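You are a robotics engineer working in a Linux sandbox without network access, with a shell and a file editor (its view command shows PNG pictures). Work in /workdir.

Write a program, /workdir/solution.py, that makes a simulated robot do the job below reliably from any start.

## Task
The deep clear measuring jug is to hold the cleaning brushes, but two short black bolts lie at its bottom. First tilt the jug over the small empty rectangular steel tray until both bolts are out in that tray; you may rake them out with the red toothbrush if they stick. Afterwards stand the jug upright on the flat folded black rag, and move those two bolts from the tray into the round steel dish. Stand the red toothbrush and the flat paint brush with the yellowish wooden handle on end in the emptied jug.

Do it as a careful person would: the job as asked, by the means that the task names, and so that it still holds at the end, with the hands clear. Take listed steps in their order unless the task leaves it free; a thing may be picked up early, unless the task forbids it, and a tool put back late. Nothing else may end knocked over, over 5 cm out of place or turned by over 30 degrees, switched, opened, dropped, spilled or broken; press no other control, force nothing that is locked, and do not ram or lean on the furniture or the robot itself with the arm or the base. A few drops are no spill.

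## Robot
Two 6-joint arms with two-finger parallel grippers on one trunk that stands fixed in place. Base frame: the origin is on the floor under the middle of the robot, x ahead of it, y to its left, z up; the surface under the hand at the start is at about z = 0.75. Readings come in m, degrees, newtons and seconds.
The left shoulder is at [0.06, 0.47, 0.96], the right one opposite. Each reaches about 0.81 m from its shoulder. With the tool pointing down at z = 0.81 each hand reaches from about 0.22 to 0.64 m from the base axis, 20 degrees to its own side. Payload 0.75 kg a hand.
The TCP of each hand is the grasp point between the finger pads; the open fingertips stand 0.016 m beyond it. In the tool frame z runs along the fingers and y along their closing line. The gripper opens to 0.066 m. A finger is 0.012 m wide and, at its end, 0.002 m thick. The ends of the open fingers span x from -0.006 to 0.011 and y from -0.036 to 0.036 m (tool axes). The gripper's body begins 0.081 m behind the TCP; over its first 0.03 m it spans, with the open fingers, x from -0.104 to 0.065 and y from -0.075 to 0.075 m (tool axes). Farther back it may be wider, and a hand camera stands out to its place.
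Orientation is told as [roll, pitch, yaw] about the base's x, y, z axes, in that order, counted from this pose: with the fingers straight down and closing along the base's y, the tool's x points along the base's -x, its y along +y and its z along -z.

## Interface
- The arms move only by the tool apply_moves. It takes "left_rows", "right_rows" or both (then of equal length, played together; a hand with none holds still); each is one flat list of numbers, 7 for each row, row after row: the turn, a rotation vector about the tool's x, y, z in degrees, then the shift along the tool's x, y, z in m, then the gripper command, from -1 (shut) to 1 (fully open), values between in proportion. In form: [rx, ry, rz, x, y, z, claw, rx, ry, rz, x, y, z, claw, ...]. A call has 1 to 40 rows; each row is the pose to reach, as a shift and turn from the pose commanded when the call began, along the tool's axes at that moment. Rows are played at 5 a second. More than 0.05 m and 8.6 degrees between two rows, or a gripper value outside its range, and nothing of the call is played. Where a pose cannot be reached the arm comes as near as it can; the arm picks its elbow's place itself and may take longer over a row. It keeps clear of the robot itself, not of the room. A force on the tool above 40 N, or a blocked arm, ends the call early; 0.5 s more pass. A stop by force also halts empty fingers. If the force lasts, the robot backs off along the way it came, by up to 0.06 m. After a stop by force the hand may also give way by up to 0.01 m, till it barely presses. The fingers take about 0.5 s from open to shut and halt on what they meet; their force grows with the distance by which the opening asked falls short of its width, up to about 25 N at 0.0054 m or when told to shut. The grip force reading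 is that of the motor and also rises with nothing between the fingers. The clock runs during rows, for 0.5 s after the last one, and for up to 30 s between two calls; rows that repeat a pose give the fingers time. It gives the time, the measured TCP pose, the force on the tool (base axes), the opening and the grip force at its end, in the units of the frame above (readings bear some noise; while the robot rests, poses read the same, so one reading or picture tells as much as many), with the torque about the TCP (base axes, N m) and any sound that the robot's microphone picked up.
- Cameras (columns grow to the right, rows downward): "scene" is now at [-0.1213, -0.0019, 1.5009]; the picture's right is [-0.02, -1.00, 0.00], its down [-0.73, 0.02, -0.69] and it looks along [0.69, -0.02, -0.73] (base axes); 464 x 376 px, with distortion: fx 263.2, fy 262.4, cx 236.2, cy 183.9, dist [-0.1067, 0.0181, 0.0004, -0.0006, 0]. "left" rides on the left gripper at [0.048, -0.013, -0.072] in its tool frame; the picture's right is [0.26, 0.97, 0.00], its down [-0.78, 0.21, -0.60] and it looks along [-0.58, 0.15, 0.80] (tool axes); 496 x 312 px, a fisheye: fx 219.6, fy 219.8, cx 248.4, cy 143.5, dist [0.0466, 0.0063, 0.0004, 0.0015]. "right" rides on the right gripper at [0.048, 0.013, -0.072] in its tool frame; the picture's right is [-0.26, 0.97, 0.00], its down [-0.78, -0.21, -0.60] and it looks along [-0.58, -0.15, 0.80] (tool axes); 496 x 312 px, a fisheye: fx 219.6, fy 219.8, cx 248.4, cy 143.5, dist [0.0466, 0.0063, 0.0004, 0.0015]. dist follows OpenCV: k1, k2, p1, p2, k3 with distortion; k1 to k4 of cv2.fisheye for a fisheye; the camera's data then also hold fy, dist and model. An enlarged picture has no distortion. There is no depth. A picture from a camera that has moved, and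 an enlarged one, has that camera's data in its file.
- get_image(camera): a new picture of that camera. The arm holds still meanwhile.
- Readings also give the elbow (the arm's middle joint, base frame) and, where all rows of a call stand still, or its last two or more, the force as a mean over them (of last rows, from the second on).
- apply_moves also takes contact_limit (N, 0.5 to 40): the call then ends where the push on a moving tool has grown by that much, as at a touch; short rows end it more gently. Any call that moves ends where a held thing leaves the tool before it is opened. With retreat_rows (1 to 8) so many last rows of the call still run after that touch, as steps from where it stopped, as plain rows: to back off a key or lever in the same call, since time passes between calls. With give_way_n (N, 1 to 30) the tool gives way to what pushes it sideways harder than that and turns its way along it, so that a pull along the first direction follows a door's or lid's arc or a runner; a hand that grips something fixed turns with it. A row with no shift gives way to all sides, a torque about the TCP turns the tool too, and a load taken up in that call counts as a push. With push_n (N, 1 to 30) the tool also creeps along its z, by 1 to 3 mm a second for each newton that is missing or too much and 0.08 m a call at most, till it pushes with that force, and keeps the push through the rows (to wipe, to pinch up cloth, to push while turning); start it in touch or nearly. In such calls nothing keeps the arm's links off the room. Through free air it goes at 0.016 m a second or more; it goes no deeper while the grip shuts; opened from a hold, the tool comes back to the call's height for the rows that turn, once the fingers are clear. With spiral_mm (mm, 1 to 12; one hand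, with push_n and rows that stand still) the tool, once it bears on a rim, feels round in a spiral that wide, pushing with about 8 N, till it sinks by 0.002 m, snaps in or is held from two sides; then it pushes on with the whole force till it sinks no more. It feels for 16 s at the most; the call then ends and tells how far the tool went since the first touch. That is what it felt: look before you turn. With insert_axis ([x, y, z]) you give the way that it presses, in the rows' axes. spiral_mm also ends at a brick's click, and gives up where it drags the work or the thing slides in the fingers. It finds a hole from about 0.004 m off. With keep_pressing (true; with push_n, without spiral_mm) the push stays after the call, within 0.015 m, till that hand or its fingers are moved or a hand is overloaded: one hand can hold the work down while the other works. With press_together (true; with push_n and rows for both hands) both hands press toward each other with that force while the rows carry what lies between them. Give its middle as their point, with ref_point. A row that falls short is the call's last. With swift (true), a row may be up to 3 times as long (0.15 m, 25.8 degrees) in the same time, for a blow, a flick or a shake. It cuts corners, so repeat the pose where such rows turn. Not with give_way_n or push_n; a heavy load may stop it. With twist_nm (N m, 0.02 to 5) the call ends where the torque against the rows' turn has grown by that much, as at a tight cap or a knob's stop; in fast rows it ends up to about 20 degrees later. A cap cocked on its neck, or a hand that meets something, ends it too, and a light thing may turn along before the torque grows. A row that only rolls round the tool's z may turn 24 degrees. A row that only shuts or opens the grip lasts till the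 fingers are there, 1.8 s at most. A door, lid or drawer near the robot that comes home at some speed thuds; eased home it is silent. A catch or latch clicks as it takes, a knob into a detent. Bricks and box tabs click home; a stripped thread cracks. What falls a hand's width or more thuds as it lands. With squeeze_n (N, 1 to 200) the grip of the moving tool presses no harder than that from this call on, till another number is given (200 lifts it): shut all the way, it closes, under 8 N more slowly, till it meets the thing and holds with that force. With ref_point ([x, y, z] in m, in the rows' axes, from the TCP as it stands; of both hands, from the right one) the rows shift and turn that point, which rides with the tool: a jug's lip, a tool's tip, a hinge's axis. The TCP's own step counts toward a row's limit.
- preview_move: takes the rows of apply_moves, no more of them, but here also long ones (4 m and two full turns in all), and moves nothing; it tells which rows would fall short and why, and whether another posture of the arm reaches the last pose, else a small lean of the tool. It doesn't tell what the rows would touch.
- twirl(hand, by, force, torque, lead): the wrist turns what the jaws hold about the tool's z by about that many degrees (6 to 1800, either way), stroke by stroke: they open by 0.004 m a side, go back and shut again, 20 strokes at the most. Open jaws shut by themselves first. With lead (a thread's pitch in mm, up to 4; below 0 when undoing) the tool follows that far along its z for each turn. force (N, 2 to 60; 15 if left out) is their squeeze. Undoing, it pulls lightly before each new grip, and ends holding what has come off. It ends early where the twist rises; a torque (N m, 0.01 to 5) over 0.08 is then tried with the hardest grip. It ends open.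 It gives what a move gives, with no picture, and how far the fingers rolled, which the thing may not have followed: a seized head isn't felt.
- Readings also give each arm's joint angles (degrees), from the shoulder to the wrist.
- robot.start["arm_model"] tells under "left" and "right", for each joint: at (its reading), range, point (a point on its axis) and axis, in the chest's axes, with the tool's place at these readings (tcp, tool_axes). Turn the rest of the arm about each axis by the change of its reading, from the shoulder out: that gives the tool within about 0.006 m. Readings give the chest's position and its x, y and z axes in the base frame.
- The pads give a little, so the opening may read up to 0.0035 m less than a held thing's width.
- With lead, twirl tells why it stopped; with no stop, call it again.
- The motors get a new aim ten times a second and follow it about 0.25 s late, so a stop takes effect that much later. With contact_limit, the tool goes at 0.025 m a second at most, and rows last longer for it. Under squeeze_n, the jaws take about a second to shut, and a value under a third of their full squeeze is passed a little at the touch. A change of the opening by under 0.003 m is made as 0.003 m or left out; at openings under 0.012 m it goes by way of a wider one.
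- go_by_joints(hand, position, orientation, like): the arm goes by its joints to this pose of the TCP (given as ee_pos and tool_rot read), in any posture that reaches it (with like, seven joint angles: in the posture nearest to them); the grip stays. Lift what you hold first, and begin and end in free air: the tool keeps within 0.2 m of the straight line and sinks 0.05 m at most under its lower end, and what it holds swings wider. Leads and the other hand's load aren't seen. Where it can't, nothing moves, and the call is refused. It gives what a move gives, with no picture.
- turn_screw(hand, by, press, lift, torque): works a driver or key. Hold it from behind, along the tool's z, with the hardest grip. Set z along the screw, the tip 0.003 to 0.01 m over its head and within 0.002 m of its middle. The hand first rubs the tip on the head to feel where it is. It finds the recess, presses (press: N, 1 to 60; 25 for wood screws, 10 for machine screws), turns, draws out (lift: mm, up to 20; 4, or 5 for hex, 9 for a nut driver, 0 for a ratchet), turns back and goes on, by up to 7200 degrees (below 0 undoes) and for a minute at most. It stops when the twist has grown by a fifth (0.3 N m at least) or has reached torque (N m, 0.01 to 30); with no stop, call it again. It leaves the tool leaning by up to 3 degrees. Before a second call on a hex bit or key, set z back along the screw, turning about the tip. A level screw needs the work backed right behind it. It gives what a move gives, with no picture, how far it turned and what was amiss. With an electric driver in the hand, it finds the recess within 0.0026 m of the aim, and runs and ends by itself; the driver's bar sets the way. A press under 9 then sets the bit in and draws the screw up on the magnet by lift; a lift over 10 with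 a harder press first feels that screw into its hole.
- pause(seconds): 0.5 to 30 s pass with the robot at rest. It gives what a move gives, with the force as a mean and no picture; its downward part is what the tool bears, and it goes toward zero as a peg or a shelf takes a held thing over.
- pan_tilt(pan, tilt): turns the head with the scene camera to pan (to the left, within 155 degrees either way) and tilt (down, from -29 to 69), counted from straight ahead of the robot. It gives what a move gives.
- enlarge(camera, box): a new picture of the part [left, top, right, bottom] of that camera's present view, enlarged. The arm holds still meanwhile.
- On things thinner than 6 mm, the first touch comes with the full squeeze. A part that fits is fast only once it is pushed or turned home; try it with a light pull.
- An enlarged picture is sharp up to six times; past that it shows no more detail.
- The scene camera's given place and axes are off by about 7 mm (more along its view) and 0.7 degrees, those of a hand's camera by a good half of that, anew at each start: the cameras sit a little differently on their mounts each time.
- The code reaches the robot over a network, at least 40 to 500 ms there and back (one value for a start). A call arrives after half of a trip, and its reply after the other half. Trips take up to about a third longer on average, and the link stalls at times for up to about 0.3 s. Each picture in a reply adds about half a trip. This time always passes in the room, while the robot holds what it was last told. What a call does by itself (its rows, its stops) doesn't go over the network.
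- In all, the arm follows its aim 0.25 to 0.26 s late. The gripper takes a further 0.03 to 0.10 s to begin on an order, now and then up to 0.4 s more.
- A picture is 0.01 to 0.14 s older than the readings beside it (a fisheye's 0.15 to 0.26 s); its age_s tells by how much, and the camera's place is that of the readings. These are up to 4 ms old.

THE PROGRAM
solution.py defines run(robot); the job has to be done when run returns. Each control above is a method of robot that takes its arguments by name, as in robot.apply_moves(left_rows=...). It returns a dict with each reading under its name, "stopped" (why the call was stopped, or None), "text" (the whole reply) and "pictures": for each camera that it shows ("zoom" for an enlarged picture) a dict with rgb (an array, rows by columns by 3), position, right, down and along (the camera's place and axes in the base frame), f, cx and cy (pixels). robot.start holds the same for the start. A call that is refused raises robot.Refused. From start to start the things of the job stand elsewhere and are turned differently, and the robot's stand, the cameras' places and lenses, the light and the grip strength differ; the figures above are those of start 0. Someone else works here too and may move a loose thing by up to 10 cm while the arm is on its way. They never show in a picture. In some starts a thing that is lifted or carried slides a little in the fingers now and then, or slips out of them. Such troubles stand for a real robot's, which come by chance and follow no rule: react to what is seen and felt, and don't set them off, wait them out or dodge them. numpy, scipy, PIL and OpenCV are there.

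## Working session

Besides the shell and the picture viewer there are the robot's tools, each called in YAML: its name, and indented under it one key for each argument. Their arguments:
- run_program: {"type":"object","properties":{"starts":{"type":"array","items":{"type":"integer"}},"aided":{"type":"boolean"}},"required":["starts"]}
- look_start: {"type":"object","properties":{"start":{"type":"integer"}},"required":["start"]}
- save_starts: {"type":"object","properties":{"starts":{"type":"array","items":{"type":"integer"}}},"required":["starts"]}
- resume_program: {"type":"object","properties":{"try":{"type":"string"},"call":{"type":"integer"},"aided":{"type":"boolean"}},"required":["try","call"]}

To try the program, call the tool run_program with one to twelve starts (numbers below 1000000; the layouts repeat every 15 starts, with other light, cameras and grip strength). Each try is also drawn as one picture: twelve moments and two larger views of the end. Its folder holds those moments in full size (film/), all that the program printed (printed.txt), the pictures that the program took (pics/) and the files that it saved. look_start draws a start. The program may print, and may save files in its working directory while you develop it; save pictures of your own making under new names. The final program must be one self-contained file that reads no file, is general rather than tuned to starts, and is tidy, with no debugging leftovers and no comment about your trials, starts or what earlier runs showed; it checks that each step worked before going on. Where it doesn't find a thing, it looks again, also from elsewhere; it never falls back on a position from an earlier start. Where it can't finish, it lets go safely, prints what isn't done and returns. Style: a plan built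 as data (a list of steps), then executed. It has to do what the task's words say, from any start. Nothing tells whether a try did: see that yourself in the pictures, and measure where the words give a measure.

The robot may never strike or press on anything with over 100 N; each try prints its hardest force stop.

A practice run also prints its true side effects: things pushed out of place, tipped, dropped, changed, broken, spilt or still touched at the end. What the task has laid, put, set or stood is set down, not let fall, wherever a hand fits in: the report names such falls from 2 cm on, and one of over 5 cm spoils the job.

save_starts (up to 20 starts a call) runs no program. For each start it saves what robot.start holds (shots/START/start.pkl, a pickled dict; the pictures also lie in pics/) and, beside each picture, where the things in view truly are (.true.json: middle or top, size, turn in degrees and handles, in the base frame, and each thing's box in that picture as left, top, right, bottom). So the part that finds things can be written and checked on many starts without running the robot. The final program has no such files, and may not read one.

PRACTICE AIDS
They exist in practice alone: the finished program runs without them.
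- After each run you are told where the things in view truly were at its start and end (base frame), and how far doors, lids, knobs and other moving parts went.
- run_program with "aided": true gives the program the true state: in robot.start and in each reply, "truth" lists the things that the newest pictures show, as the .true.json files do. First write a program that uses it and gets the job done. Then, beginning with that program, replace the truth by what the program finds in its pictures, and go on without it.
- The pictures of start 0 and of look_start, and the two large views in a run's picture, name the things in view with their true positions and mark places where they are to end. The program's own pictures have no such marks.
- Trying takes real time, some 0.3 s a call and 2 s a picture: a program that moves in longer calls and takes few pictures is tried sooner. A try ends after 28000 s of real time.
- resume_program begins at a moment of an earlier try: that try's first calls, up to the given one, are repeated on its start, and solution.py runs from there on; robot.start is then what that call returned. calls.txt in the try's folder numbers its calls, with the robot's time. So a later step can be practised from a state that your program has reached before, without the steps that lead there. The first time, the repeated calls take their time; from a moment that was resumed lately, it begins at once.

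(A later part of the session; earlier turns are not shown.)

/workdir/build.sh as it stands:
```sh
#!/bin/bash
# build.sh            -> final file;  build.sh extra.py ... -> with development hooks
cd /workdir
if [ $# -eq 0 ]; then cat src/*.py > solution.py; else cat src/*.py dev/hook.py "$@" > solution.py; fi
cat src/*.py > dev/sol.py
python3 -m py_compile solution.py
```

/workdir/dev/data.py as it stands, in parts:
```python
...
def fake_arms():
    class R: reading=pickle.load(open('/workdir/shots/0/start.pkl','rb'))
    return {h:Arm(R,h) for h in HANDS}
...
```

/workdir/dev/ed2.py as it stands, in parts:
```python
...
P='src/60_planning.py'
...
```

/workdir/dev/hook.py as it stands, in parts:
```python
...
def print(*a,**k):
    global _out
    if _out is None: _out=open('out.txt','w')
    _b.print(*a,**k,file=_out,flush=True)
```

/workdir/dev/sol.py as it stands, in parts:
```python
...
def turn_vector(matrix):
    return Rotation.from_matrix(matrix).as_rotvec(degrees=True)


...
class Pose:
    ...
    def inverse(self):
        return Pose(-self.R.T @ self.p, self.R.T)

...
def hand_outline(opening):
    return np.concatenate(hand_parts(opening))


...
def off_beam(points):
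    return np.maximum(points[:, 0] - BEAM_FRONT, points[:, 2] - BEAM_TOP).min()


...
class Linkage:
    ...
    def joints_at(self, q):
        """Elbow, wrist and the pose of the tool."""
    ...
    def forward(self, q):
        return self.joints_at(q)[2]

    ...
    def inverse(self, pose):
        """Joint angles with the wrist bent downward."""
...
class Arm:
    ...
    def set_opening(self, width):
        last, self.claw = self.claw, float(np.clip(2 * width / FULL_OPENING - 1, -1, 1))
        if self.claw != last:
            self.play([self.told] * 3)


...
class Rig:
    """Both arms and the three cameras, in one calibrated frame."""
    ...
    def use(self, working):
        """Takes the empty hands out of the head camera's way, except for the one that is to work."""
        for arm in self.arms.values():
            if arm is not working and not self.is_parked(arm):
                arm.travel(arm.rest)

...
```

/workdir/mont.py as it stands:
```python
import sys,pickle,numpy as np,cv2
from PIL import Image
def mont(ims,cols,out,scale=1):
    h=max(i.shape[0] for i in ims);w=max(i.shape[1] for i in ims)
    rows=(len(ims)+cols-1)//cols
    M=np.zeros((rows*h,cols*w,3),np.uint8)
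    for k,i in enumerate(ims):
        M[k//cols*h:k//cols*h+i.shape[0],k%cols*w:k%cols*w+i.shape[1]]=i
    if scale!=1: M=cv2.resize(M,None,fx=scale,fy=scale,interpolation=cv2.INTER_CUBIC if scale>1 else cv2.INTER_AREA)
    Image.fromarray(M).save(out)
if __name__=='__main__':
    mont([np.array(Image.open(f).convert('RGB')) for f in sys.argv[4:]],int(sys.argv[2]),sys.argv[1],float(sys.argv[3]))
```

run_program:
  starts: [35,36,37,38,39,40,41,42,43,44,45,47]
  aided: true

```text
start 35: the program ran to its end; ended at 807 s after 331 calls; force stops 0; side effects: none; picture: runs/023_start35/film.png
truly, at the start (base frame, m): measuring jug middle [0.45, -0.015, 0.822], turned -90.0 degrees; small steel tray middle [0.43, -0.28, 0.766], turned -90.0 degrees; folded dark rag middle [0.343, 0.282, 0.757], turned 167.0 degrees; steel parts dish middle [0.642, -0.065, 0.771], turned -93.0 degrees; old toothbrush middle [0.295, 0.038, 0.757], turned 0.0 degrees; parts brush middle [0.276, -0.117, 0.754], turned 176.0 degrees
truly, at the end (base frame, m): measuring jug middle [0.297, 0.28, 0.827], turned -41.0 degrees; small steel tray middle [0.43, -0.28, 0.766], turned -90.0 degrees; folded dark rag middle [0.343, 0.282, 0.757], turned 167.0 degrees; short bolt middle [0.658, -0.079, 0.769], turned -158.0 degrees; steel parts dish middle [0.642, -0.065, 0.771], turned -93.0 degrees; short bolt middle [0.622, -0.073, 0.769], turned -129.0 degrees; old toothbrush middle [0.258, 0.262, 0.84], turned 43.0 degrees; parts brush middle [0.304, 0.32, 0.833], turned -121.0 degrees; unwashed fork leg middle [0.283, -0.838, 0.772], turned -90.0 degrees; green cloth middle [0.437, -0.505, 0.762], its own corners [[0.346, -0.53, 0.751], [0.424, -0.582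, 0.751], [0.491, -0.472, 0.751], [0.333, -0.475, 0.751]], 46% lying open; red screwdriver middle [0.527, 0.73, 0.77], turned -32.0 degrees; fork inner tube middle [0.373, -0.89, 0.762], turned 0.0 degrees
truly, parts that move: blow gun trigger turns from 0 (shut) to 20 (open) degrees: -0 at the start, -0 to -0 on the way, -0 at the end
The job is done.
END clock 806.4 calls 331 pictures 143 cpu 241

start 36: the program ran to its end; ended at 661 s after 308 calls; force stops 0; side effects: none; picture: runs/023_start36/film.png
truly, at the start (base frame, m): measuring jug middle [0.45, -0.015, 0.822], turned -90.0 degrees; small steel tray middle [0.47, -0.266, 0.766], turned 177.0 degrees; folded dark rag middle [0.353, 0.28, 0.757], turned -33.0 degrees; steel parts dish middle [0.707, -0.151, 0.771], turned -125.0 degrees; old toothbrush middle [0.34, -0.092, 0.757], turned -90.0 degrees; parts brush middle [0.276, -0.107, 0.754], turned 90.0 degrees
truly, at the end (base frame, m): measuring jug middle [0.394, 0.231, 0.827], turned -88.0 degrees; small steel tray middle [0.47, -0.266, 0.766], turned 177.0 degrees; folded dark rag middle [0.353, 0.28, 0.757], turned -33.0 degrees; short bolt middle [0.707, -0.131, 0.769], turned -126.0 degrees; steel parts dish middle [0.707, -0.151, 0.771], turned -125.0 degrees; short bolt middle [0.692, -0.162, 0.769], turned -162.0 degrees; old toothbrush middle [0.411, 0.276, 0.84], turned -124.0 degrees; parts brush middle [0.369, 0.221, 0.832], turned 45.0 degrees; unwashed fork leg middle [0.283, -0.838, 0.772], turned -90.0 degrees; green cloth middle [0.437, -0.506, 0.762], its own corners [[0.346, -0.53, 0.751], [0.424, -0.582, 0.751], [0.491, -0.472, 0.751], [0.333, -0.475, 0.751]], 46% lying open; red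 screwdriver middle [0.527, 0.73, 0.77], turned -32.0 degrees; fork inner tube middle [0.372, -0.89, 0.762], turned 0.0 degrees
truly, parts that move: blow gun trigger turns from 0 (shut) to 20 (open) degrees: -0 at the start, -0 to -0 on the way, -0 at the end
The job is done.
END clock 660.9 calls 308 pictures 137 cpu 222

start 37: the program ran to its end; ended at 589 s after 278 calls; force stops 0; side effects: none; picture: runs/023_start37/film.png
truly, at the start (base frame, m): measuring jug middle [0.45, -0.015, 0.822], turned -90.0 degrees; small steel tray middle [0.43, -0.28, 0.766], turned -90.0 degrees; folded dark rag middle [0.383, 0.216, 0.757], turned 6.0 degrees; steel parts dish middle [0.702, -0.147, 0.771], turned 81.0 degrees; old toothbrush middle [0.34, -0.078, 0.757], turned -84.0 degrees; parts brush middle [0.275, -0.1, 0.754], turned -140.0 degrees
truly, at the end (base frame, m): measuring jug middle [0.438, 0.211, 0.827], turned -100.0 degrees; small steel tray middle [0.43, -0.28, 0.766], turned -90.0 degrees; folded dark rag middle [0.383, 0.216, 0.757], turned 7.0 degrees; short bolt middle [0.688, -0.156, 0.769], turned 41.0 degrees; steel parts dish middle [0.702, -0.147, 0.771], turned 81.0 degrees; short bolt middle [0.699, -0.128, 0.769], turned -114.0 degrees; old toothbrush middle [0.461, 0.255, 0.84], turned -133.0 degrees; parts brush middle [0.442, 0.189, 0.833], turned 93.0 degrees; unwashed fork leg middle [0.283, -0.838, 0.772], turned -90.0 degrees; green cloth middle [0.437, -0.506, 0.762], its own corners [[0.346, -0.53, 0.751], [0.424, -0.582, 0.751], [0.491, -0.472, 0.751], [0.333, -0.475, 0.751]], 46% lying open; red screwdriver middle [0.527, 0.73, 0.77], turned -32.0 degrees; fork inner tube middle [0.372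, -0.89, 0.762], turned 0.0 degrees
truly, parts that move: blow gun trigger turns from 0 (shut) to 20 (open) degrees: -0 at the start, -0 to -0 on the way, -0 at the end
The job is done.
END clock 589.1 calls 278 pictures 125 cpu 156

start 38: the program ran to its end; ended at 641 s after 310 calls; force stops 0; side effects: none; picture: runs/023_start38/film.png
truly, at the start (base frame, m): measuring jug middle [0.45, -0.115, 0.822], turned -90.0 degrees; small steel tray middle [0.43, -0.38, 0.766], turned -90.0 degrees; folded dark rag middle [0.356, 0.153, 0.757], turned 164.0 degrees; short bolt middle [0.45, -0.093, 0.759], turned -90.0 degrees; steel parts dish middle [0.712, -0.185, 0.771], turned 132.0 degrees; short bolt middle [0.45, -0.133, 0.759], turned -90.0 degrees; old toothbrush middle [0.289, -0.1, 0.757], turned 128.0 degrees; parts brush middle [0.248, -0.297, 0.754], turned -89.0 degrees
truly, at the end (base frame, m): measuring jug middle [0.306, 0.157, 0.827], turned -50.0 degrees; small steel tray middle [0.431, -0.38, 0.766], turned -90.0 degrees; folded dark rag middle [0.355, 0.153, 0.757], turned 164.0 degrees; short bolt middle [0.727, -0.193, 0.769], turned -172.0 degrees; steel parts dish middle [0.712, -0.185, 0.771], turned 132.0 degrees; short bolt middle [0.694, -0.194, 0.769], turned 49.0 degrees; old toothbrush middle [0.287, 0.143, 0.834], turned 36.0 degrees; parts brush middle [0.312, 0.201, 0.833], turned -120.0 degrees; green cloth middle [0.437, -0.606, 0.762], its own corners [[0.346, -0.63, 0.751], [0.424, -0.682, 0.751], [0.491, -0.572, 0.751], [0.333, -0.575, 0.751]], 46% lying open; red screwdriver middle [0.527, 0.63, 0.77], turned -32.0 degrees; unwashed fork leg middle [0.283, -0.938, 0.772], turned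 -90.0 degrees; ratchet handle middle [0.579, 0.722, 0.804], turned -165.0 degrees; club hammer middle [0.662, 0.707, 0.789], turned -163.0 degrees
truly, parts that move: blow gun trigger turns from 0 (shut) to 20 (open) degrees: -0 at the start, -0 to -0 on the way, -0 at the end
The job is done.
END clock 641.2 calls 310 pictures 137 cpu 187

start 39: the program ran to its end; ended at 540 s after 273 calls; force stops 0; side effects: none; picture: runs/023_start39/film.png
truly, at the start (base frame, m): measuring jug middle [0.45, -0.065, 0.822], turned -90.0 degrees; small steel tray middle [0.43, -0.33, 0.766], turned -90.0 degrees; folded dark rag middle [0.352, 0.149, 0.757], turned -24.0 degrees; steel parts dish middle [0.723, -0.218, 0.771], turned 21.0 degrees; old toothbrush middle [0.34, -0.142, 0.757], turned -90.0 degrees; parts brush middle [0.257, -0.156, 0.754], turned -93.0 degrees
truly, at the end (base frame, m): measuring jug middle [0.407, 0.114, 0.827], turned -61.0 degrees; small steel tray middle [0.43, -0.33, 0.766], turned -90.0 degrees; folded dark rag middle [0.352, 0.149, 0.757], turned -24.0 degrees; short bolt middle [0.698, -0.214, 0.769], turned -152.0 degrees; steel parts dish middle [0.723, -0.218, 0.771], turned 21.0 degrees; short bolt middle [0.738, -0.229, 0.769], turned 27.0 degrees; old toothbrush middle [0.425, 0.154, 0.84], turned -136.0 degrees; parts brush middle [0.374, 0.102, 0.833], turned 44.0 degrees; green cloth middle [0.437, -0.556, 0.762], its own corners [[0.346, -0.58, 0.751], [0.424, -0.632, 0.751], [0.491, -0.522, 0.751], [0.333, -0.525, 0.751]], 46% lying open; unwashed fork leg middle [0.283, -0.888, 0.772], turned -90.0 degrees; red screwdriver middle [0.527, 0.68, 0.77], turned -32.0 degrees
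truly, parts that move: blow gun trigger turns from 0 (shut) to 20 (open) degrees: -0 at the start, -0 to -0 on the way, -0 at the end
The job is done.
END clock 540.4 calls 273 pictures 125 cpu 145

start 40: the program ran to its end; ended at 714 s after 312 calls; force stops 0; side effects: none; picture: runs/023_start40/film.png
truly, at the start (base frame, m): measuring jug middle [0.45, -0.115, 0.822], turned -90.0 degrees; small steel tray middle [0.43, -0.38, 0.766], turned -90.0 degrees; folded dark rag middle [0.336, 0.141, 0.757], turned -75.0 degrees; short bolt middle [0.45, -0.093, 0.759], turned -90.0 degrees; steel parts dish middle [0.744, -0.264, 0.771], turned -90.0 degrees; short bolt middle [0.45, -0.133, 0.759], turned -90.0 degrees; old toothbrush middle [0.292, -0.106, 0.757], turned -146.0 degrees; parts brush middle [0.28, -0.257, 0.754], turned -90.0 degrees
truly, at the end (base frame, m): measuring jug middle [0.363, 0.084, 0.827], turned -20.0 degrees; small steel tray middle [0.43, -0.38, 0.766], turned -90.0 degrees; folded dark rag middle [0.336, 0.141, 0.757], turned -75.0 degrees; short bolt middle [0.725, -0.266, 0.769], turned -157.0 degrees; steel parts dish middle [0.744, -0.264, 0.771], turned -90.0 degrees; short bolt middle [0.765, -0.276, 0.769], turned -168.0 degrees; old toothbrush middle [0.338, 0.127, 0.84], turned -75.0 degrees; parts brush middle [0.383, 0.1, 0.833], turned -164.0 degrees; green cloth middle [0.437, -0.606, 0.762], its own corners [[0.346, -0.63, 0.751], [0.424, -0.682, 0.751], [0.491, -0.572, 0.751], [0.333, -0.575, 0.751]], 46% lying open; red screwdriver middle [0.527, 0.63, 0.77], turned -32.0 degrees; unwashed fork leg middle [0.283, -0.938, 0.772], turned -90.0 degrees; ratchet handle middle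 [0.579, 0.722, 0.804], turned -165.0 degrees
truly, parts that move: blow gun trigger turns from 0 (shut) to 20 (open) degrees: -0 at the start, -0 to -0 on the way, -0 at the end
The job is done.
END clock 714.1 calls 312 pictures 139 cpu 198

start 41: the program ran to its end; ended at 896 s after 340 calls; force stops 0; side effects: none; picture: runs/023_start41/film.png
truly, at the start (base frame, m): measuring jug middle [0.45, 0.085, 0.822], turned -90.0 degrees; small steel tray middle [0.43, -0.18, 0.766], turned -90.0 degrees; folded dark rag middle [0.33, 0.436, 0.757], turned -80.0 degrees; short bolt middle [0.45, 0.107, 0.759], turned -90.0 degrees; steel parts dish middle [0.61, 0.06, 0.771], turned -92.0 degrees; short bolt middle [0.45, 0.067, 0.759], turned -90.0 degrees; old toothbrush middle [0.34, 0.008, 0.757], turned -90.0 degrees; parts brush middle [0.268, 0.023, 0.754], turned 130.0 degrees
truly, at the end (base frame, m): measuring jug middle [0.35, 0.371, 0.827], turned -41.0 degrees; small steel tray middle [0.43, -0.18, 0.766], turned -90.0 degrees; folded dark rag middle [0.33, 0.436, 0.757], turned -80.0 degrees; short bolt middle [0.613, 0.079, 0.769], turned -36.0 degrees; steel parts dish middle [0.61, 0.06, 0.771], turned -92.0 degrees; short bolt middle [0.592, 0.052, 0.769], turned -25.0 degrees; old toothbrush middle [0.347, 0.416, 0.84], turned -103.0 degrees; parts brush middle [0.319, 0.355, 0.832], turned 57.0 degrees; unwashed fork leg middle [0.283, -0.738, 0.772], turned -90.0 degrees; fork inner tube middle [0.372, -0.79, 0.762], turned 0.0 degrees; fork inner tube middle [0.412, -0.79, 0.762], turned 0.0 degrees; fork spring middle [0.457, -0.8, 0.758], turned 0.0 degrees; fork spring middle [0.485, -0.8, 0.758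], turned 0.0 degrees; green cloth middle [0.437, -0.406, 0.762], its own corners [[0.346, -0.43, 0.751], [0.424, -0.482, 0.751], [0.491, -0.372, 0.751], [0.333, -0.375, 0.751]], 46% lying open
The job is done.
END clock 895.4 calls 340 pictures 137 cpu 277

start 42: the program ran to its end; ended at 685 s after 295 calls; force stops 0; side effects: none; picture: runs/023_start42/film.png
truly, at the start (base frame, m): measuring jug middle [0.45, -0.065, 0.822], turned -90.0 degrees; small steel tray middle [0.43, -0.33, 0.766], turned -90.0 degrees; folded dark rag middle [0.361, 0.134, 0.757], turned 179.0 degrees; steel parts dish middle [0.62, -0.09, 0.771], turned -169.0 degrees; old toothbrush middle [0.295, -0.047, 0.757], turned 132.0 degrees; parts brush middle [0.28, -0.207, 0.754], turned -90.0 degrees
truly, at the end (base frame, m): measuring jug middle [0.292, 0.13, 0.827], turned -142.0 degrees; small steel tray middle [0.43, -0.329, 0.766], turned -90.0 degrees; folded dark rag middle [0.361, 0.134, 0.757], turned 179.0 degrees; short bolt middle [0.605, -0.094, 0.769], turned -172.0 degrees; steel parts dish middle [0.62, -0.09, 0.771], turned -169.0 degrees; short bolt middle [0.64, -0.089, 0.769], turned -152.0 degrees; old toothbrush middle [0.267, 0.132, 0.837], turned 39.0 degrees; parts brush middle [0.326, 0.17, 0.832], turned -131.0 degrees; green cloth middle [0.437, -0.555, 0.762], its own corners [[0.346, -0.58, 0.751], [0.424, -0.632, 0.751], [0.491, -0.522, 0.751], [0.333, -0.525, 0.751]], 46% lying open; unwashed fork leg middle [0.283, -0.888, 0.772], turned -90.0 degrees; red screwdriver middle [0.527, 0.68, 0.77], turned -32.0 degrees
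truly, parts that move: blow gun trigger turns from 0 (shut) to 20 (open) degrees: -0 at the start, -0 to -0 on the way, -0 at the end
The job is done.
END clock 685.0 calls 295 pictures 127 cpu 173

start 43: the program ran to its end; ended at 582 s after 287 calls; force stops 0; side effects: none; picture: runs/023_start43/film.png
truly, at the start (base frame, m): measuring jug middle [0.45, -0.115, 0.822], turned -90.0 degrees; small steel tray middle [0.43, -0.38, 0.766], turned -90.0 degrees; folded dark rag middle [0.399, 0.237, 0.757], turned -109.0 degrees; steel parts dish middle [0.715, -0.173, 0.771], turned -26.0 degrees; old toothbrush middle [0.292, -0.109, 0.757], turned 166.0 degrees; parts brush middle [0.28, -0.257, 0.754], turned -90.0 degrees
truly, at the end (base frame, m): measuring jug middle [0.381, 0.171, 0.827], turned -61.0 degrees; small steel tray middle [0.43, -0.38, 0.766], turned -90.0 degrees; folded dark rag middle [0.399, 0.237, 0.757], turned -109.0 degrees; short bolt middle [0.726, -0.161, 0.769], turned -166.0 degrees; steel parts dish middle [0.715, -0.173, 0.771], turned -26.0 degrees; short bolt middle [0.694, -0.182, 0.769], turned -145.0 degrees; old toothbrush middle [0.347, 0.163, 0.837], turned 37.0 degrees; parts brush middle [0.39, 0.216, 0.833], turned -119.0 degrees; green cloth middle [0.437, -0.605, 0.762], its own corners [[0.346, -0.63, 0.751], [0.424, -0.682, 0.751], [0.491, -0.572, 0.751], [0.333, -0.575, 0.751]], 46% lying open; red screwdriver middle [0.527, 0.63, 0.77], turned -32.0 degrees; unwashed fork leg middle [0.283, -0.938, 0.772], turned -90.0 degrees
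truly, parts that move: blow gun trigger turns from 0 (shut) to 20 (open) degrees: -0 at the start, -0 to -0 on the way, -0 at the end
The job is done.
END clock 581.6 calls 287 pictures 125 cpu 152

start 44: the program ran to its end; ended at 823 s after 333 calls; force stops 0; side effects: none; picture: runs/023_start44/film.png
truly, at the start (base frame, m): measuring jug middle [0.45, -0.015, 0.822], turned -90.0 degrees; small steel tray middle [0.43, -0.28, 0.766], turned -90.0 degrees; folded dark rag middle [0.445, 0.23, 0.757], turned -87.0 degrees; steel parts dish middle [0.629, -0.037, 0.771], turned 3.0 degrees; old toothbrush middle [0.34, -0.092, 0.757], turned -90.0 degrees; parts brush middle [0.287, -0.087, 0.754], turned -83.0 degrees
truly, at the end (base frame, m): measuring jug middle [0.431, 0.171, 0.827], turned 159.0 degrees; small steel tray middle [0.43, -0.28, 0.766], turned -90.0 degrees; folded dark rag middle [0.447, 0.227, 0.757], turned -87.0 degrees; short bolt middle [0.624, -0.059, 0.769], turned -157.0 degrees; steel parts dish middle [0.629, -0.037, 0.771], turned 3.0 degrees; short bolt middle [0.597, -0.037, 0.769], turned -138.0 degrees; old toothbrush middle [0.468, 0.193, 0.84], turned -136.0 degrees; parts brush middle [0.43, 0.133, 0.833], turned 67.0 degrees; unwashed fork leg middle [0.283, -0.838, 0.772], turned -90.0 degrees; green cloth middle [0.437, -0.506, 0.762], its own corners [[0.346, -0.53, 0.751], [0.424, -0.582, 0.751], [0.491, -0.472, 0.751], [0.333, -0.475, 0.751]], 46% lying open; red screwdriver middle [0.527, 0.73, 0.77], turned -32.0 degrees; fork inner tube middle [0.372, -0.89, 0.762], turned 0.0 degrees
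truly, parts that move: blow gun trigger turns from 0 (shut) to 20 (open) degrees: -0 at the start, -0 to -0 on the way, -0 at the end
While trying to stand the jug upright on the rag: the fingers missed the jug.
The job is done.
END clock 822.8 calls 333 pictures 141 cpu 189

start 45: the program ran to its end; ended at 1004 s after 451 calls; force stops 0; side effects: none; picture: runs/023_start45/film.png
truly, at the start (base frame, m): measuring jug middle [0.45, -0.115, 0.822], turned -90.0 degrees; small steel tray middle [0.43, -0.38, 0.766], turned -90.0 degrees; folded dark rag middle [0.397, 0.259, 0.757], turned -101.0 degrees; short bolt middle [0.45, -0.093, 0.759], turned -90.0 degrees; steel parts dish middle [0.725, -0.239, 0.771], turned -97.0 degrees; short bolt middle [0.45, -0.133, 0.759], turned -90.0 degrees; old toothbrush middle [0.34, -0.192, 0.757], turned -90.0 degrees; parts brush middle [0.27, -0.205, 0.754], turned -125.0 degrees; 14 mm socket middle [0.573, 0.568, 0.769], turned -90.0 degrees; red screwdriver middle [0.527, 0.63, 0.77], turned -32.0 degrees; green cloth middle [0.437, -0.606, 0.762], its own corners [[0.346, -0.63, 0.751], [0.424, -0.682, 0.751], [0.491, -0.572, 0.751], [0.333, -0.575, 0.751]], 46% lying open; club hammer middle [0.662, 0.707, 0.789], turned -163.0 degrees; blue pliers middle [0.623, 0.642, 0.764], turned 16.0 degrees; fork leg middle [0.625, 0.296, 0.772], turned -103.0 degrees; ratchet handle middle [0.579, 0.722, 0.804], turned -165.0 degrees; blue pliers handle middle [0.6, 0.657, 0.763], turned to 0.0 degrees (shut 0.0, open 30.0)
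truly, at the end (base frame, m): measuring jug middle [0.393, 0.193, 0.827], turned -59.0 degrees; small steel tray middle [0.431, -0.38, 0.766], turned -90.0 degrees; folded dark rag middle [0.397, 0.259, 0.757], turned -101.0 degrees; short bolt middle [0.706, -0.24, 0.769], turned 0.0 degrees; steel parts dish middle [0.725, -0.239, 0.771], turned -97.0 degrees; short bolt middle [0.736, -0.265, 0.769], turned 23.0 degrees; old toothbrush middle [0.404, 0.24, 0.84], turned -120.0 degrees; parts brush middle [0.358, 0.18, 0.833], turned 43.0 degrees; green cloth middle [0.437, -0.606, 0.762], its own corners [[0.346, -0.63, 0.751], [0.424, -0.682, 0.751], [0.491, -0.572, 0.751], [0.333, -0.575, 0.751]], 46% lying open; red screwdriver middle [0.527, 0.63, 0.77], turned -32.0 degrees; unwashed fork leg middle [0.283, -0.938, 0.772], turned -90.0 degrees; ratchet handle middle [0.579, 0.722, 0.804], turned -165.0 degrees; club hammer middle [0.662, 0.707, 0.789], turned -163.0 degrees
truly, parts that move: blue pliers handle turns from 0 (shut) to 30 (open) degrees: 0 at the start, 0 to 0 on the way, 0 at the end; blow gun trigger turns from 0 (shut) to 20 (open) degrees: -0 at the start, -0 to -0 on the way, -0 at the end
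While trying to tilt the jug until both bolts lie in the tray: the right arm fell short of its aim.
While trying to tilt the jug until both bolts lie in the tray: the right arm fell short of its aim.
While trying to tilt the jug until both bolts lie in the tray: the right arm fell short of its aim.
While trying to tilt the jug until both bolts lie in the tray: the right arm fell short of its aim.
The job is done.
END clock 1003.6 calls 451 pictures 205 cpu 238

start 47: the program ran to its end; ended at 749 s after 335 calls; force stops 0; side effects: none; picture: runs/023_start47/film.png
truly, at the start (base frame, m): measuring jug middle [0.45, -0.115, 0.822], turned -90.0 degrees; small steel tray middle [0.43, -0.38, 0.766], turned -90.0 degrees; folded dark rag middle [0.362, 0.16, 0.757], turned 18.0 degrees; short bolt middle [0.45, -0.093, 0.759], turned -90.0 degrees; steel parts dish middle [0.713, -0.179, 0.771], turned -47.0 degrees; short bolt middle [0.45, -0.133, 0.759], turned -90.0 degrees; old toothbrush middle [0.34, -0.192, 0.757], turned -90.0 degrees; parts brush middle [0.28, -0.257, 0.754], turned -90.0 degrees; green cloth middle [0.437, -0.606, 0.762], its own corners [[0.346, -0.63, 0.751], [0.424, -0.682, 0.751], [0.491, -0.572, 0.751], [0.333, -0.575, 0.751]], 46% lying open
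truly, at the end (base frame, m): measuring jug middle [0.421, 0.168, 0.827], turned -60.0 degrees; small steel tray middle [0.43, -0.38, 0.766], turned -90.0 degrees; folded dark rag middle [0.362, 0.161, 0.757], turned 18.0 degrees; short bolt middle [0.695, -0.198, 0.769], turned -158.0 degrees; steel parts dish middle [0.713, -0.179, 0.771], turned -47.0 degrees; short bolt middle [0.726, -0.161, 0.769], turned 39.0 degrees; old toothbrush middle [0.436, 0.207, 0.84], turned -134.0 degrees; parts brush middle [0.389, 0.156, 0.833], turned 46.0 degrees; green cloth middle [0.437, -0.606, 0.762], its own corners [[0.346, -0.63, 0.751], [0.424, -0.682, 0.751], [0.491, -0.572, 0.751], [0.333, -0.575, 0.751]], 46% lying open; red screwdriver middle [0.527, 0.63, 0.77], turned -32.0 degrees; unwashed fork leg middle [0.283, -0.938, 0.772], turned -90.0 degrees; ratchet handle middle [0.579, 0.722, 0.804], turned -165.0 degrees; club hammer middle [0.662, 0.707, 0.789], turned -163.0 degrees
truly, parts that move: blue pliers handle turns from 0 (shut) to 30 (open) degrees: 0 at the start, 0 to 0 on the way, 0 at the end; blow gun trigger turns from 0 (shut) to 20 (open) degrees: -0 at the start, -0 to -0 on the way, -0 at the end
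The job is done.
END clock 749.1 calls 335 pictures 141 cpu 216
```

```bash
cd /workdir; grep -n -B14 -A6 "fell short" runs/023_start45/out.txt | cut -c1-330 | head -90; grep -n -B22 -A3 "missed the jug" runs/023_start44/out.txt | cut -c1-220
```

```text
40-  #49 t=122.2 r n=4 p=[ 0.378 -0.199  0.869] z=[ 0.97 -0.04 -0.26] q=[  66.   28.  130. -103.   65.  158.] w=0.031 gf=0.0 F=[-5.2, -8.0, 5.5]
41-> finds_again jug
42-   spot jug 2 (0.442,-0.106,0.750 yaw 90 tilt 0) 0.74
43-  #52 t=126.7 r n=5 p=[ 0.413 -0.201  0.859] z=[ 0.97 -0.01 -0.26] q=[  60.   30.  128. -111.   62.  159.] w=0.031 gf=0.2 F=[-6.2, -7.0, 7.3]
44-  #53 t=128.0 r n=2 p=[ 0.411 -0.2    0.858] z=[ 0.97 -0.01 -0.26] q=[  60.   30.  128. -111.   62.  159.] w=0.031 gf=0.0 F=[5.1, 9.0, -8.7]
45-  #54 t=129.3 r n=2 p=[ 0.411 -0.202  0.859] z=[ 0.97 -0.01 -0.26] q=[  60.   30.  128. -111.   62.  160.] w=0.031 gf=0.0 F=[3.2, 5.6, -9.9]
46-  #55 t=131.4 r n=6 p=[ 0.439 -0.201  0.854] z=[ 0.97 -0.   -0.26] q=[  56.   32.  125. -115.   60.  159.] w=0.031 gf=0.0 F=[-6.6, -7.1, 8.1]
47-  #56 t=133.1 r n=4 p=[ 0.438 -0.202  0.856] z=[ 0.97 -0.01 -0.26] q=[  56.   32.  125. -114.   60.  158.] w=0.031 gf=0.2 F=[2.4, 0.6, -8.8]
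48-  #57 t=134.8 r n=3 p=[ 0.438 -0.202  0.856] z=[ 0.97 -0.01 -0.26] q=[  56.   32.  125. -114.   60.  158.] w=0.009 gf=25.1 F=[1.5, 2.2, -2.6]
49-  #58 t=136.7 r n=5 p=[ 0.439 -0.201  0.903] z=[ 0.96 -0.02 -0.26] q=[  56.   23.  125. -109.   57.  149.] w=0.0088 gf=24.9 F=[6.3, 11.2, -11.5]
50-> check_hold
51-   seat change mm [-0.4  1.6 -1. ] deg [0.5 0.  2.8]
52-> bring tray
53-  #61 t=145.9 r n=24 p=[ 0.211 -0.452  0.919] z=[ 0.32 -0.91 -0.26] q=[ 67.   8. 149. -39.  88. 167.] w=0.0086 gf=24.9 F=[1.4, 4.0, 4.9] right hand out of reach, approached as far as the arm can: row 23 (row 23: the arm would meet the robot's body; short by 0.004 m and 0.0 degrees)
54:While trying to tilt the jug until both bolts lie in the tray: the right arm fell short of its aim.
55-> recover
56-> let_go
57-> check_hold
58-   seat change mm [1.8 0.7 0.6] deg [-1.6 -0.6  0.8]
59-> put
60-> bring
--
85-  #81 t=188.2 r n=20 p=[ 0.331 -0.152  0.875] z=[ 0.85 -0.47 -0.25] q=[ 76.  38. 102. -68.  84. 142.] w=0.031 gf=0.0 F=[-2.3, -11.4, 5.8]
86-> finds_again jug
87-   spot jug 2 (0.443,-0.103,0.750 yaw 62 tilt 0) 0.73
88-  #84 t=192.3 r n=4 p=[ 0.343 -0.159  0.866] z=[ 0.85 -0.46 -0.26] q=[ 74.  39. 103. -69.  82. 143.] w=0.031 gf=0.1 F=[0.4, 5.1, 1.8]
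89-> finds_again jug
90-   spot jug 2 (0.443,-0.103,0.750 yaw 60 tilt 0) 0.71
91-  #87 t=196.6 r n=5 p=[ 0.37  -0.171  0.86 ] z=[ 0.83 -0.49 -0.26] q=[ 70.  40. 102. -71.  81. 143.] w=0.031 gf=0.0 F=[-5.0, -11.7, 6.2]
92-  #88 t=198.5 r n=5 p=[ 0.393 -0.183  0.854] z=[ 0.83 -0.49 -0.26] q=[ 67.  41. 103. -74.  79. 144.] w=0.031 gf=0.0 F=[0.2, 4.3, 4.1]
93-  #89 t=200.2 r n=3 p=[ 0.393 -0.184  0.853] z=[ 0.83 -0.49 -0.26] q=[ 67.  41. 103. -74.  79. 144.] w=0.0094 gf=25.4 F=[-2.5, -2.1, 6.3]
94-  #90 t=202.3 r n=6 p=[ 0.393 -0.186  0.901] z=[ 0.83 -0.49 -0.26] q=[ 67.  34. 104. -73.  80. 138.] w=0.0094 gf=25.2 F=[5.6, 13.0, -11.7]
95-> check_hold
96-   seat change mm [-0.   1.2  1.2] deg [ 0.2 -0.6  2. ]
97-> bring tray
98-  #93 t=211.0 r n=23 p=[ 0.209 -0.457  0.925] z=[ 0.33 -0.91 -0.25] q=[ 67.   7. 150. -39.  89. 167.] w=0.0094 gf=24.8 F=[0.3, 1.9, 4.7] right hand out of reach, approached as far as the arm can: row 22 (row 22: the arm would meet the robot's body; short by 0.009 m and 0.0 degrees)
99:While trying to tilt the jug until both bolts lie in the tray: the right arm fell short of its aim.
100-> recover
101-> let_go
102-> check_hold
103-   seat change mm [-1.2 -0.6 -2. ] deg [-0.4  1.4  0.6]
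104-> put
105-> bring
--
131-> finds_again jug
132-   spot jug 2 (0.445,-0.109,0.750 yaw 59 tilt 0) 0.77
133-  #117 t=257.3 r n=4 p=[ 0.344 -0.161  0.868] z=[ 0.84 -0.49 -0.25] q=[ 74.  40. 102. -68.  84. 143.] w=0.0314 gf=0.1 F=[-0.6, 4.1, 4.5]
134-> finds_again jug
135-   spot jug 2 (0.445,-0.109,0.750 yaw 60 tilt 0) 0.76
136-  #120 t=262.4 r n=5 p=[ 0.371 -0.176  0.859] z=[ 0.84 -0.49 -0.25] q=[ 70.  40. 103. -71.  81. 144.] w=0.0314 gf=0.0 F=[0.3, 5.1, 4.0]
137-  #121 t=264.3 r n=5 p=[ 0.395 -0.19   0.855] z=[ 0.83 -0.49 -0.26] q=[ 66.  40. 104. -74.  78. 144.] w=0.0314 gf=0.1 F=[0.0, 2.0, 4.9]
138-  #122 t=266.2 r n=5 p=[ 0.394 -0.19   0.855] z=[ 0.83 -0.49 -0.26] q=[ 66.  40. 104. -74.  78. 144.] w=0.0314 gf=0.1 F=[-3.7, -9.8, 4.4]
139-  #123 t=267.9 r n=3 p=[ 0.394 -0.19   0.856] z=[ 0.83 -0.49 -0.26] q=[ 66.  40. 104. -74.  79. 144.] w=0.0094 gf=24.8 F=[-3.0, -10.1, 4.9]
140-  #124 t=270.0 r n=6 p=[ 0.392 -0.19   0.901] z=[ 0.83 -0.5  -0.26] q=[ 67.  34. 104. -72.  81. 137.] w=0.0094 gf=24.9 F=[4.5, 10.8, -9.7]
141-> check_hold
142-   seat change mm [-1.3  1.4 -2.1] deg [ 0.6 -0.7  3.3]
143-> bring tray
144-  #127 t=279.3 r n=23 p=[ 0.208 -0.455  0.923] z=[ 0.32 -0.91 -0.25] q=[ 67.   8. 149. -38.  89. 168.] w=0.0094 gf=25.2 F=[0.8, 3.5, 5.2] right hand out of reach, approached as far as the arm can: row 22 (row 22: the arm would meet the robot's body; short by 0.007 m and 0.0 degrees)
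145:While trying to tilt the jug until both bolts lie in the tray: the right arm fell short of its aim.
146-> recover
147-> let_go
148-> check_hold
149-   seat change mm [ 0.5  0.  -0.4] deg [ 0.6 -0.  -0.4]
150-> put
151-> bring
--
178-> finds_again jug
179-   spot jug 2 (0.437,-0.100,0.750 yaw 69 tilt 0) 0.72
180-  #151 t=329.7 r n=4 p=[ 0.346 -0.168  0.87 ] z=[ 0.9  -0.35 -0.26] q=[ 74.  35. 111. -76.  77. 146.] w=0.0313 gf=0.1 F=[-3.9, -10.1, 5.4]
181-> finds_again jug
182-   spot jug 2 (0.438,-0.100,0.750 yaw 68 tilt 0) 0.71
183-  #154 t=334.3 r n=5 p=[ 0.376 -0.178  0.859] z=[ 0.9  -0.36 -0.26] q=[ 70.  37. 111. -79.  75. 147.] w=0.0313 gf=0.1 F=[-5.2, -10.0, 6.2]
184-  #155 t=336.2 r n=5 p=[ 0.399 -0.188  0.854] z=[ 0.9  -0.36 -0.26] q=[ 66.  38. 110. -82.  73. 147.] w=0.0313 gf=0.1 F=[-5.2, -10.0, 7.3]
185-  #156 t=337.9 r n=4 p=[ 0.399 -0.187  0.855] z=[ 0.9  -0.36 -0.26] q=[ 66.  38. 110. -82.  73. 147.] w=0.0313 gf=0.0 F=[-3.6, -8.2, 0.7]
186-  #157 t=339.6 r n=3 p=[ 0.4   -0.186  0.855] z=[ 0.9  -0.36 -0.26] q=[ 66.  38. 110. -82.  73. 147.] w=0.0094 gf=25.4 F=[-1.7, -5.3, 1.1]
187-  #158 t=341.5 r n=5 p=[ 0.399 -0.188  0.902] z=[ 0.89 -0.37 -0.27] q=[ 66.  30. 111. -80.  74. 139.] w=0.0094 gf=24.7 F=[7.0, 12.5, -11.4]
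188-> check_hold
189-   seat change mm [0.  1.3 1.7] deg [-0.2 -0.7  3. ]
190-> bring tray
191-  #161 t=350.1 r n=24 p=[ 0.211 -0.456  0.924] z=[ 0.33 -0.91 -0.25] q=[ 67.   7. 150. -40.  89. 168.] w=0.0094 gf=25.1 F=[0.9, 3.4, 4.7] right hand out of reach, approached as far as the arm can: row 23 (row 23: the arm would meet the robot's body; short by 0.011 m and 0.0 degrees)
192:While trying to tilt the jug until both bolts lie in the tray: the right arm fell short of its aim.
193-> recover
194-> let_go
195-> check_hold
196-   seat change mm [ 1.1 -0.5 -1.2] deg [ 0.4 -0.4  0.1]
197-> put
198-> bring
87-   bolts tray ['(0.414,-0.252,0.752 yaw 7 tilt 0)', '(0.412,-0.272,0.752 yaw -1 tilt 0)']
88-> locate rag jug
89-  #92 t=243.0 r n=31 p=[ 0.259 -0.631  1.101] z=[ 0. -0. -1.] q=[-38. -19. 102.  -1.  97.  -4.] w=0.066 gf=0.1 F=[-7.5, 6.7, -8.7]
90-> finds_again rag
91-   spot rag 1 (0.442,0.235,0.750 yaw -87 tilt 0) 0.9
92-> finds_again jug
93-   spot jug 1 (0.452,0.044,0.750 yaw 70 tilt 0) 0.29
94-> fetch jug
95-> take jug
96-  #95 t=246.8 l n=3 p=[0.261 0.631 1.101] z=[ 0.01  0.   -1.  ] q=[-39. -19. 102.   0.  97.  -4.] w=0.031 gf=0.0 F=[-0.6, 1.4, 2.9]
97-  #96 t=252.6 l n=24 p=[ 0.349 -0.019  0.874] z=[ 0.91 -0.33 -0.26] q=[  76.   40.   99. -106.   56.  139.] w=0.031 gf=0.1 F=[-2.6, 16.3, 5.7]
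98-> finds_again jug
99-   spot jug 2 (0.452,0.045,0.750 yaw 67 tilt 0) 0.26
100-  #99 t=256.8 l n=4 p=[ 0.356 -0.02   0.869] z=[ 0.89 -0.39 -0.26] q=[  74.   40.  100. -112.   54.  143.] w=0.031 gf=0.0 F=[-0.5, -5.5, 4.2]
101-> finds_again jug
102-   spot jug 2 (0.452,0.044,0.750 yaw 57 tilt 0) 0.24
103-  #102 t=261.4 l n=6 p=[ 0.374 -0.02   0.856] z=[ 0.81 -0.53 -0.26] q=[  68.   40.  104. -131.   48.  153.] w=0.031 gf=0.1 F=[4.0, -15.4, -12.0]
104-  #103 t=262.8 l n=2 p=[ 0.375 -0.019  0.858] z=[ 0.81 -0.52 -0.26] q=[  68.   40.  104. -130.   48.  153.] w=0.031 gf=0.0 F=[-1.7, 1.6, -9.1]
105-  #104 t=264.1 l n=2 p=[ 0.375 -0.02   0.859] z=[ 0.81 -0.53 -0.26] q=[  68.   40.  104. -131.   47.  153.] w=0.031 gf=0.0 F=[-2.3, 0.8, -8.8]
106-  #105 t=266.2 l n=6 p=[ 0.396 -0.034  0.857] z=[ 0.81 -0.53 -0.25] q=[  66.   42.   99. -132.   45.  152.] w=0.031 gf=0.1 F=[-7.9, 15.1, 7.1]
107-  #106 t=268.1 l n=5 p=[ 0.398 -0.033  0.858] z=[ 0.81 -0.53 -0.25] q=[  66.   42.   99. -131.   45.  151.] w=0.031 gf=0.0 F=[-0.6, 0.3, -9.9]
108-  #107 t=269.8 l n=3 p=[ 0.398 -0.033  0.859] z=[ 0.81 -0.53 -0.25] q=[  66.   42.   99. -131.   45.  151.] w=0.0 gf=25.3 F=[0.7, 0.2, -9.3]
109:While trying to stand the jug upright on the rag: the fingers missed the jug.
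110-> recover
111-> let_go
112-  #108 t=271.6 l n=3 p=[ 0.398 -0.034  0.86 ] z=[ 0.81 -0.53 -0.25] q=[  66.   42.   99. -131.   45.  151.] w=0.031 gf=0.1 F=[0.8, 0.4, -8.4]
```

```bash
cd /workdir && cat v/p4[ab].txt | grep -c .; grep -h "NO\|Error" v/p4[ab].txt | cut -c1-200
```

```text
113
0 jug [ 0.45 -0.1 ] -> [ 0.435 -0.128] ['NOSTART', 'NOSTART']
13 dish [ 0.715 -0.173] -> [ 0.783 -0.217] ['direct m3.4', 'direct m3.7', 'NOFINISH direct', 'NOFINISH direct']
2 dish [ 0.713 -0.179] -> [ 0.676 -0.162] ['direct m3.4', 'direct m3.6', 'NOSTART', 'direct m3.5']
2 dish [ 0.713 -0.179] -> [ 0.789 -0.15 ] ['direct m3.4', 'direct m3.6', 'NOFINISH direct', 'NOFINISH direct']
10 jug [ 0.45 -0.1 ] -> [ 0.512 -0.136] ['NOSTART', 'NOSTART']
```

```bash
cd /workdir && cat > dev/exp_body.py <<'E'


def run(robot):
    import re, pickle
    rig=Rig(robot); out=[]
    def prev(arm,poses):
        back=arm.told.inverse()
        rows=[[*turn_vector((back@o).R),*(back@o).p,-0.7] for o in poses]
        try: r=robot.preview_move(**{arm.name+'_rows':np.ravel(rows).tolist()})
        except robot.Refused as e: return 'REFUSED '+str(e)
        return r['text']
    rig.use(None)
    rng=np.random.default_rng(0); arm=rig.arms['right']; L=arm.links
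    arm.set_opening(0.01)
    first=True
    for k in range(600):
        q0=np.array([rng.uniform(-10,75),rng.uniform(0,20),rng.uniform(85,100),rng.uniform(-100,100),rng.uniform(40,120),rng.uniform(-170,170)])
        q1=q0.copy(); q1[1]=rng.uniform(-25,25); q1[2]=170
        home=L.inverse(arm.told)
        qs=np.r_[np.linspace(home,q0,7)[1:],np.linspace(q0,q1,31)[1:]]
        t=prev(arm,[L.forward(q) for q in qs])
        out.append((qs,t))
    r=robot.preview_move(right_rows=[0,0,0,0,0,0.5,1]); print({k:v for k,v in r.items()})
    pickle.dump(out,open('body.pkl','wb'))
E
./build.sh dev/exp_body.py
```

```text
(no output)
```

run_program:
  starts: [0]
  aided: true

```text
start 0: the program ran to its end; ended at 90 s after 604 calls; force stops 0; side effects: none; picture: runs/024_start0/film.png
truly, at the start (base frame, m): measuring jug middle [0.45, -0.115, 0.822], turned -90.0 degrees; small steel tray middle [0.43, -0.38, 0.766], turned -90.0 degrees; folded dark rag middle [0.397, 0.259, 0.757], turned -101.0 degrees; short bolt middle [0.45, -0.092, 0.759], turned -90.0 degrees; steel parts dish middle [0.725, -0.239, 0.771], turned -97.0 degrees; short bolt middle [0.45, -0.132, 0.759], turned -90.0 degrees; old toothbrush middle [0.34, -0.191, 0.757], turned -90.0 degrees; parts brush middle [0.27, -0.205, 0.754], turned -125.0 degrees; green cloth middle [0.437, -0.605, 0.762], its own corners [[0.346, -0.63, 0.751], [0.424, -0.682, 0.751], [0.491, -0.572, 0.751], [0.333, -0.575, 0.751]], 46% lying open
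truly, at the end (base frame, m): measuring jug middle [0.45, -0.115, 0.822], turned -90.0 degrees; small steel tray middle [0.43, -0.38, 0.766], turned -90.0 degrees; folded dark rag middle [0.397, 0.259, 0.757], turned -101.0 degrees; steel parts dish middle [0.725, -0.239, 0.771], turned -97.0 degrees; old toothbrush middle [0.34, -0.191, 0.757], turned -90.0 degrees; parts brush middle [0.27, -0.205, 0.754], turned -125.0 degrees; green cloth middle [0.437, -0.605, 0.762], its own corners [[0.346, -0.63, 0.751], [0.424, -0.682, 0.751], [0.491, -0.572, 0.751], [0.333, -0.575, 0.751]], 46% lying open; red screwdriver middle [0.527, 0.63, 0.77], turned -32.0 degrees; unwashed fork leg middle [0.283, -0.938, 0.772], turned -90.0 degrees; ratchet handle middle [0.579, 0.722, 0.804], turned -165.0 degrees; club hammer middle [0.662, 0.707, 0.789], turned -163.0 degrees
```

```bash
cd /workdir/dev; export OMP_NUM_THREADS=1 OPENBLAS_NUM_THREADS=1; cut -c1-600 ../runs/024_start0/out.txt | tail -3; cat > bd.py <<'E'
from data import *
import re
O=pickle.load(open('../runs/024_start0/body.pkl','rb')); arm=fake_arms()['right']; L=arm.links; H=hand_outline(0.01)
import collections; print(collections.Counter(re.sub(r'[\d.]+','#',t.split('(row')[-1])[:70] for q,t in O).most_common(8))
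rows=[]
def seg(P,a,b):
    t=np.clip((P-a)@(b-a)/((b-a)@(b-a)),0,1); return np.linalg.norm(P-a-t[:,None]*(b-a),axis=1)
def meas(q):
    e,w,T=L.joints_at(q); P=T(H); d=np.hypot(*(P[:,:2]-L.shoulder[:2]).T); lo=P[:,2]<1.0
    return off_beam(P), (d[lo].min() if lo.any() else 1), seg(P,L.shoulder,e).min(), P[d.argmin(),2], seg(P,L.shoulder-[0,0,0.13],L.shoulder).min()
ok=[]
for qs,t in O:
    m=re.findall(r"\(row (\d+): the arm would meet",t)
    if m:
        k=int(m[0])-1; rows.append((*meas(qs[k]),*qs[k])); ok.append(meas(qs[k-1]))
    elif 'every' in t: ok.append(meas(qs[-1]))
R=np.array(rows); ok=np.array(ok); print(len(R)); R=R[R[:,0]>-0.008]; print(len(R))
for c,n in((1,'axis'),(2,'upper'),(4,'caps')): print(n,'hit',np.percentile(R[:,c],[0,10,50,90,100]),'ok',np.percentile(ok[:,c],[0,1,10,50]))
print(R[np.argsort(-np.minimum(R[:,4]-0.02,R[:,2]))[:25]].round(3))
E
python3 bd.py
```

```text
  #2 t=6.3 l n=16 p=[0.26  0.63  1.101] z=[ 0. -0. -1.] q=[-39. -19. 102.   0.  97.  -4.] w=0.0661 gf=0.1 F=[-7.5, -7.8, -9.1]
  #3 t=8.0 r n=3 p=[ 0.259 -0.63   1.101] z=[ 0.  0. -1.] q=[-39. -19. 102.   0.  97.  -4.] w=0.0104 gf=0.1 F=[-4.4, 2.8, -4.9]
{'stopped': None, 'text': 'every row is in reach', 'every row is in reach': '', 'truth': [{'name': 'measuring jug', 'centre': [0.45, -0.115, 0.822], 'size': [0.173, 0.12, 0.145], 'yaw': -90.0, 'tilt': 0, 'foot_top_z': [0.75, 0.895], 'handles': [[0.45, -0.195, 0.83]]}, {'name': 'small steel tray', 'centre': [0.43, -0.38, 0.766], 'size': [0.205, 0.281, 0.033], 'yaw': -90.0, 'tilt': 0, 'foot_top_z': [0.75, 0.783]}, {'name': 'folded dark rag', 'centre': [0.397, 0.259, 0.757], 'size': [0.28, 0.128, 0.014], 'yaw': -101.0, 'tilt': 0, 'foot_top_z': [0.75, 0.764]}, {'name': 'short bolt', 'centre': [0.4
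[(" #: the arm would meet the robot's body; short by # m and # degrees; n", 411), (' #: joint # at its end (# is at the shoulder); short by # m and # degr', 126), ('every row is in reach', 51), (' #: the arm is stretched; short by # m and # degrees; no clear posture', 7), (" #: the arm can't take that pose from this posture; short by # m and #", 3), (" #: the arm would meet the robot's body; short by # m and # degrees; a", 2)]
413
300
axis hit [0.01  0.043 0.066 0.097 0.244] ok [0.023 0.041 0.056 0.084]
upper hit [0.013 0.039 0.064 0.103 0.205] ok [0.025 0.034 0.053 0.085]
caps hit [0.02  0.046 0.068 0.098 0.244] ok [0.031 0.044 0.06  0.084]
[[  -0.006    0.244    0.204    0.92     0.244   60.8     11.584  130.585   56.436   47.559   37.349]
 [  -0.007    0.223    0.205    0.929    0.223   68.518    6.918  131.925   39.243   50.923  -63.717]
 [  -0.007    0.192    0.187    0.927    0.192   29.935   17.358  140.406   69.029   65.797 -117.364]
 [  -0.006    0.171    0.171    0.92     0.171   46.311    0.456  138.883   31.821   51.635 -104.9  ]
 [  -0.005    0.169    0.151    0.94     0.169   46.413   13.788  128.73    37.86    68.451  141.14 ]
 [  -0.005    0.139    0.128    0.962    0.139   73.808   10.98   133.111   30.636   70.728  137.851]
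 [  -0.005    0.117    0.124    0.91     0.117   74.904  -11.024  150.807   29.587   48.504   99.162]
 [   0.028    0.11     0.105    0.876    0.11    -5.747   11.124  138.542  -18.028   87.684  -54.138]
 [   0.006    0.108    0.105    0.884    0.108   -7.35    -1.203  160.401  -73.107   40.423   -6.091]
 [   0.026    0.107    0.097    0.89     0.107   14.344   15.805  139.865  -24.04    92.752  140.551]
 [   0.017    0.106    0.117    0.868    0.106   47.994    2.742  139.464    3.209   81.353  132.253]
 [   0.003    0.106    0.115    0.858    0.106   73.091    6.398  140.697  -12.124   78.505   16.466]
 [  -0.005    0.106    0.131    0.852    0.106   28.802    6.717  153.085  -32.038   40.018   -5.937]
 [   0.003    0.105    0.109    0.855    0.105   40.792   11.189  140.316   13.927   80.395  106.271]
 [   0.011    0.108    0.085    0.979    0.109    5.506   19.201  141.053   25.251   91.335  125.014]
 [  -0.005    0.105    0.12     0.863    0.105   -9.161    7.023  156.793  -78.669   83.747  -44.213]
 [   0.038    0.105    0.11     0.899    0.105   54.641    3.443  139.75   -17.209   89.136   65.955]
 [   0.011    0.104    0.11     0.874    0.104   35.288   -0.323  153.462  -36.327   44.239  168.811]
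 [   0.036    0.101    0.094    0.993    0.104   48.711   -1.303  141.744  -15.489   84.173   89.701]
 [   0.011    0.102    0.112    0.892    0.102   13.267    3.635  158.717  -63.035   59.352   78.907]
 [   0.017    0.1      0.099    0.866    0.1     43.992    1.02   141.009   -0.403   79.78   108.717]
 [   0.046    0.1      0.101    0.897    0.1     -2.778   -6.423  140.748   -5.853   84.302  -19.307]
 [   0.008    0.1      0.099    0.959    0.1      4.189   -2.528  144.676   -9.448   74.211  139.489]
 [   0.012    0.1      0.097    0.942    0.1     17.224   15.832  162.398  -80.364   84.115   40.267]
 [   0.012    0.099    0.11     0.909    0.099   -9.78    13.555  147.901  -63.73    59.433  -99.135]]
```

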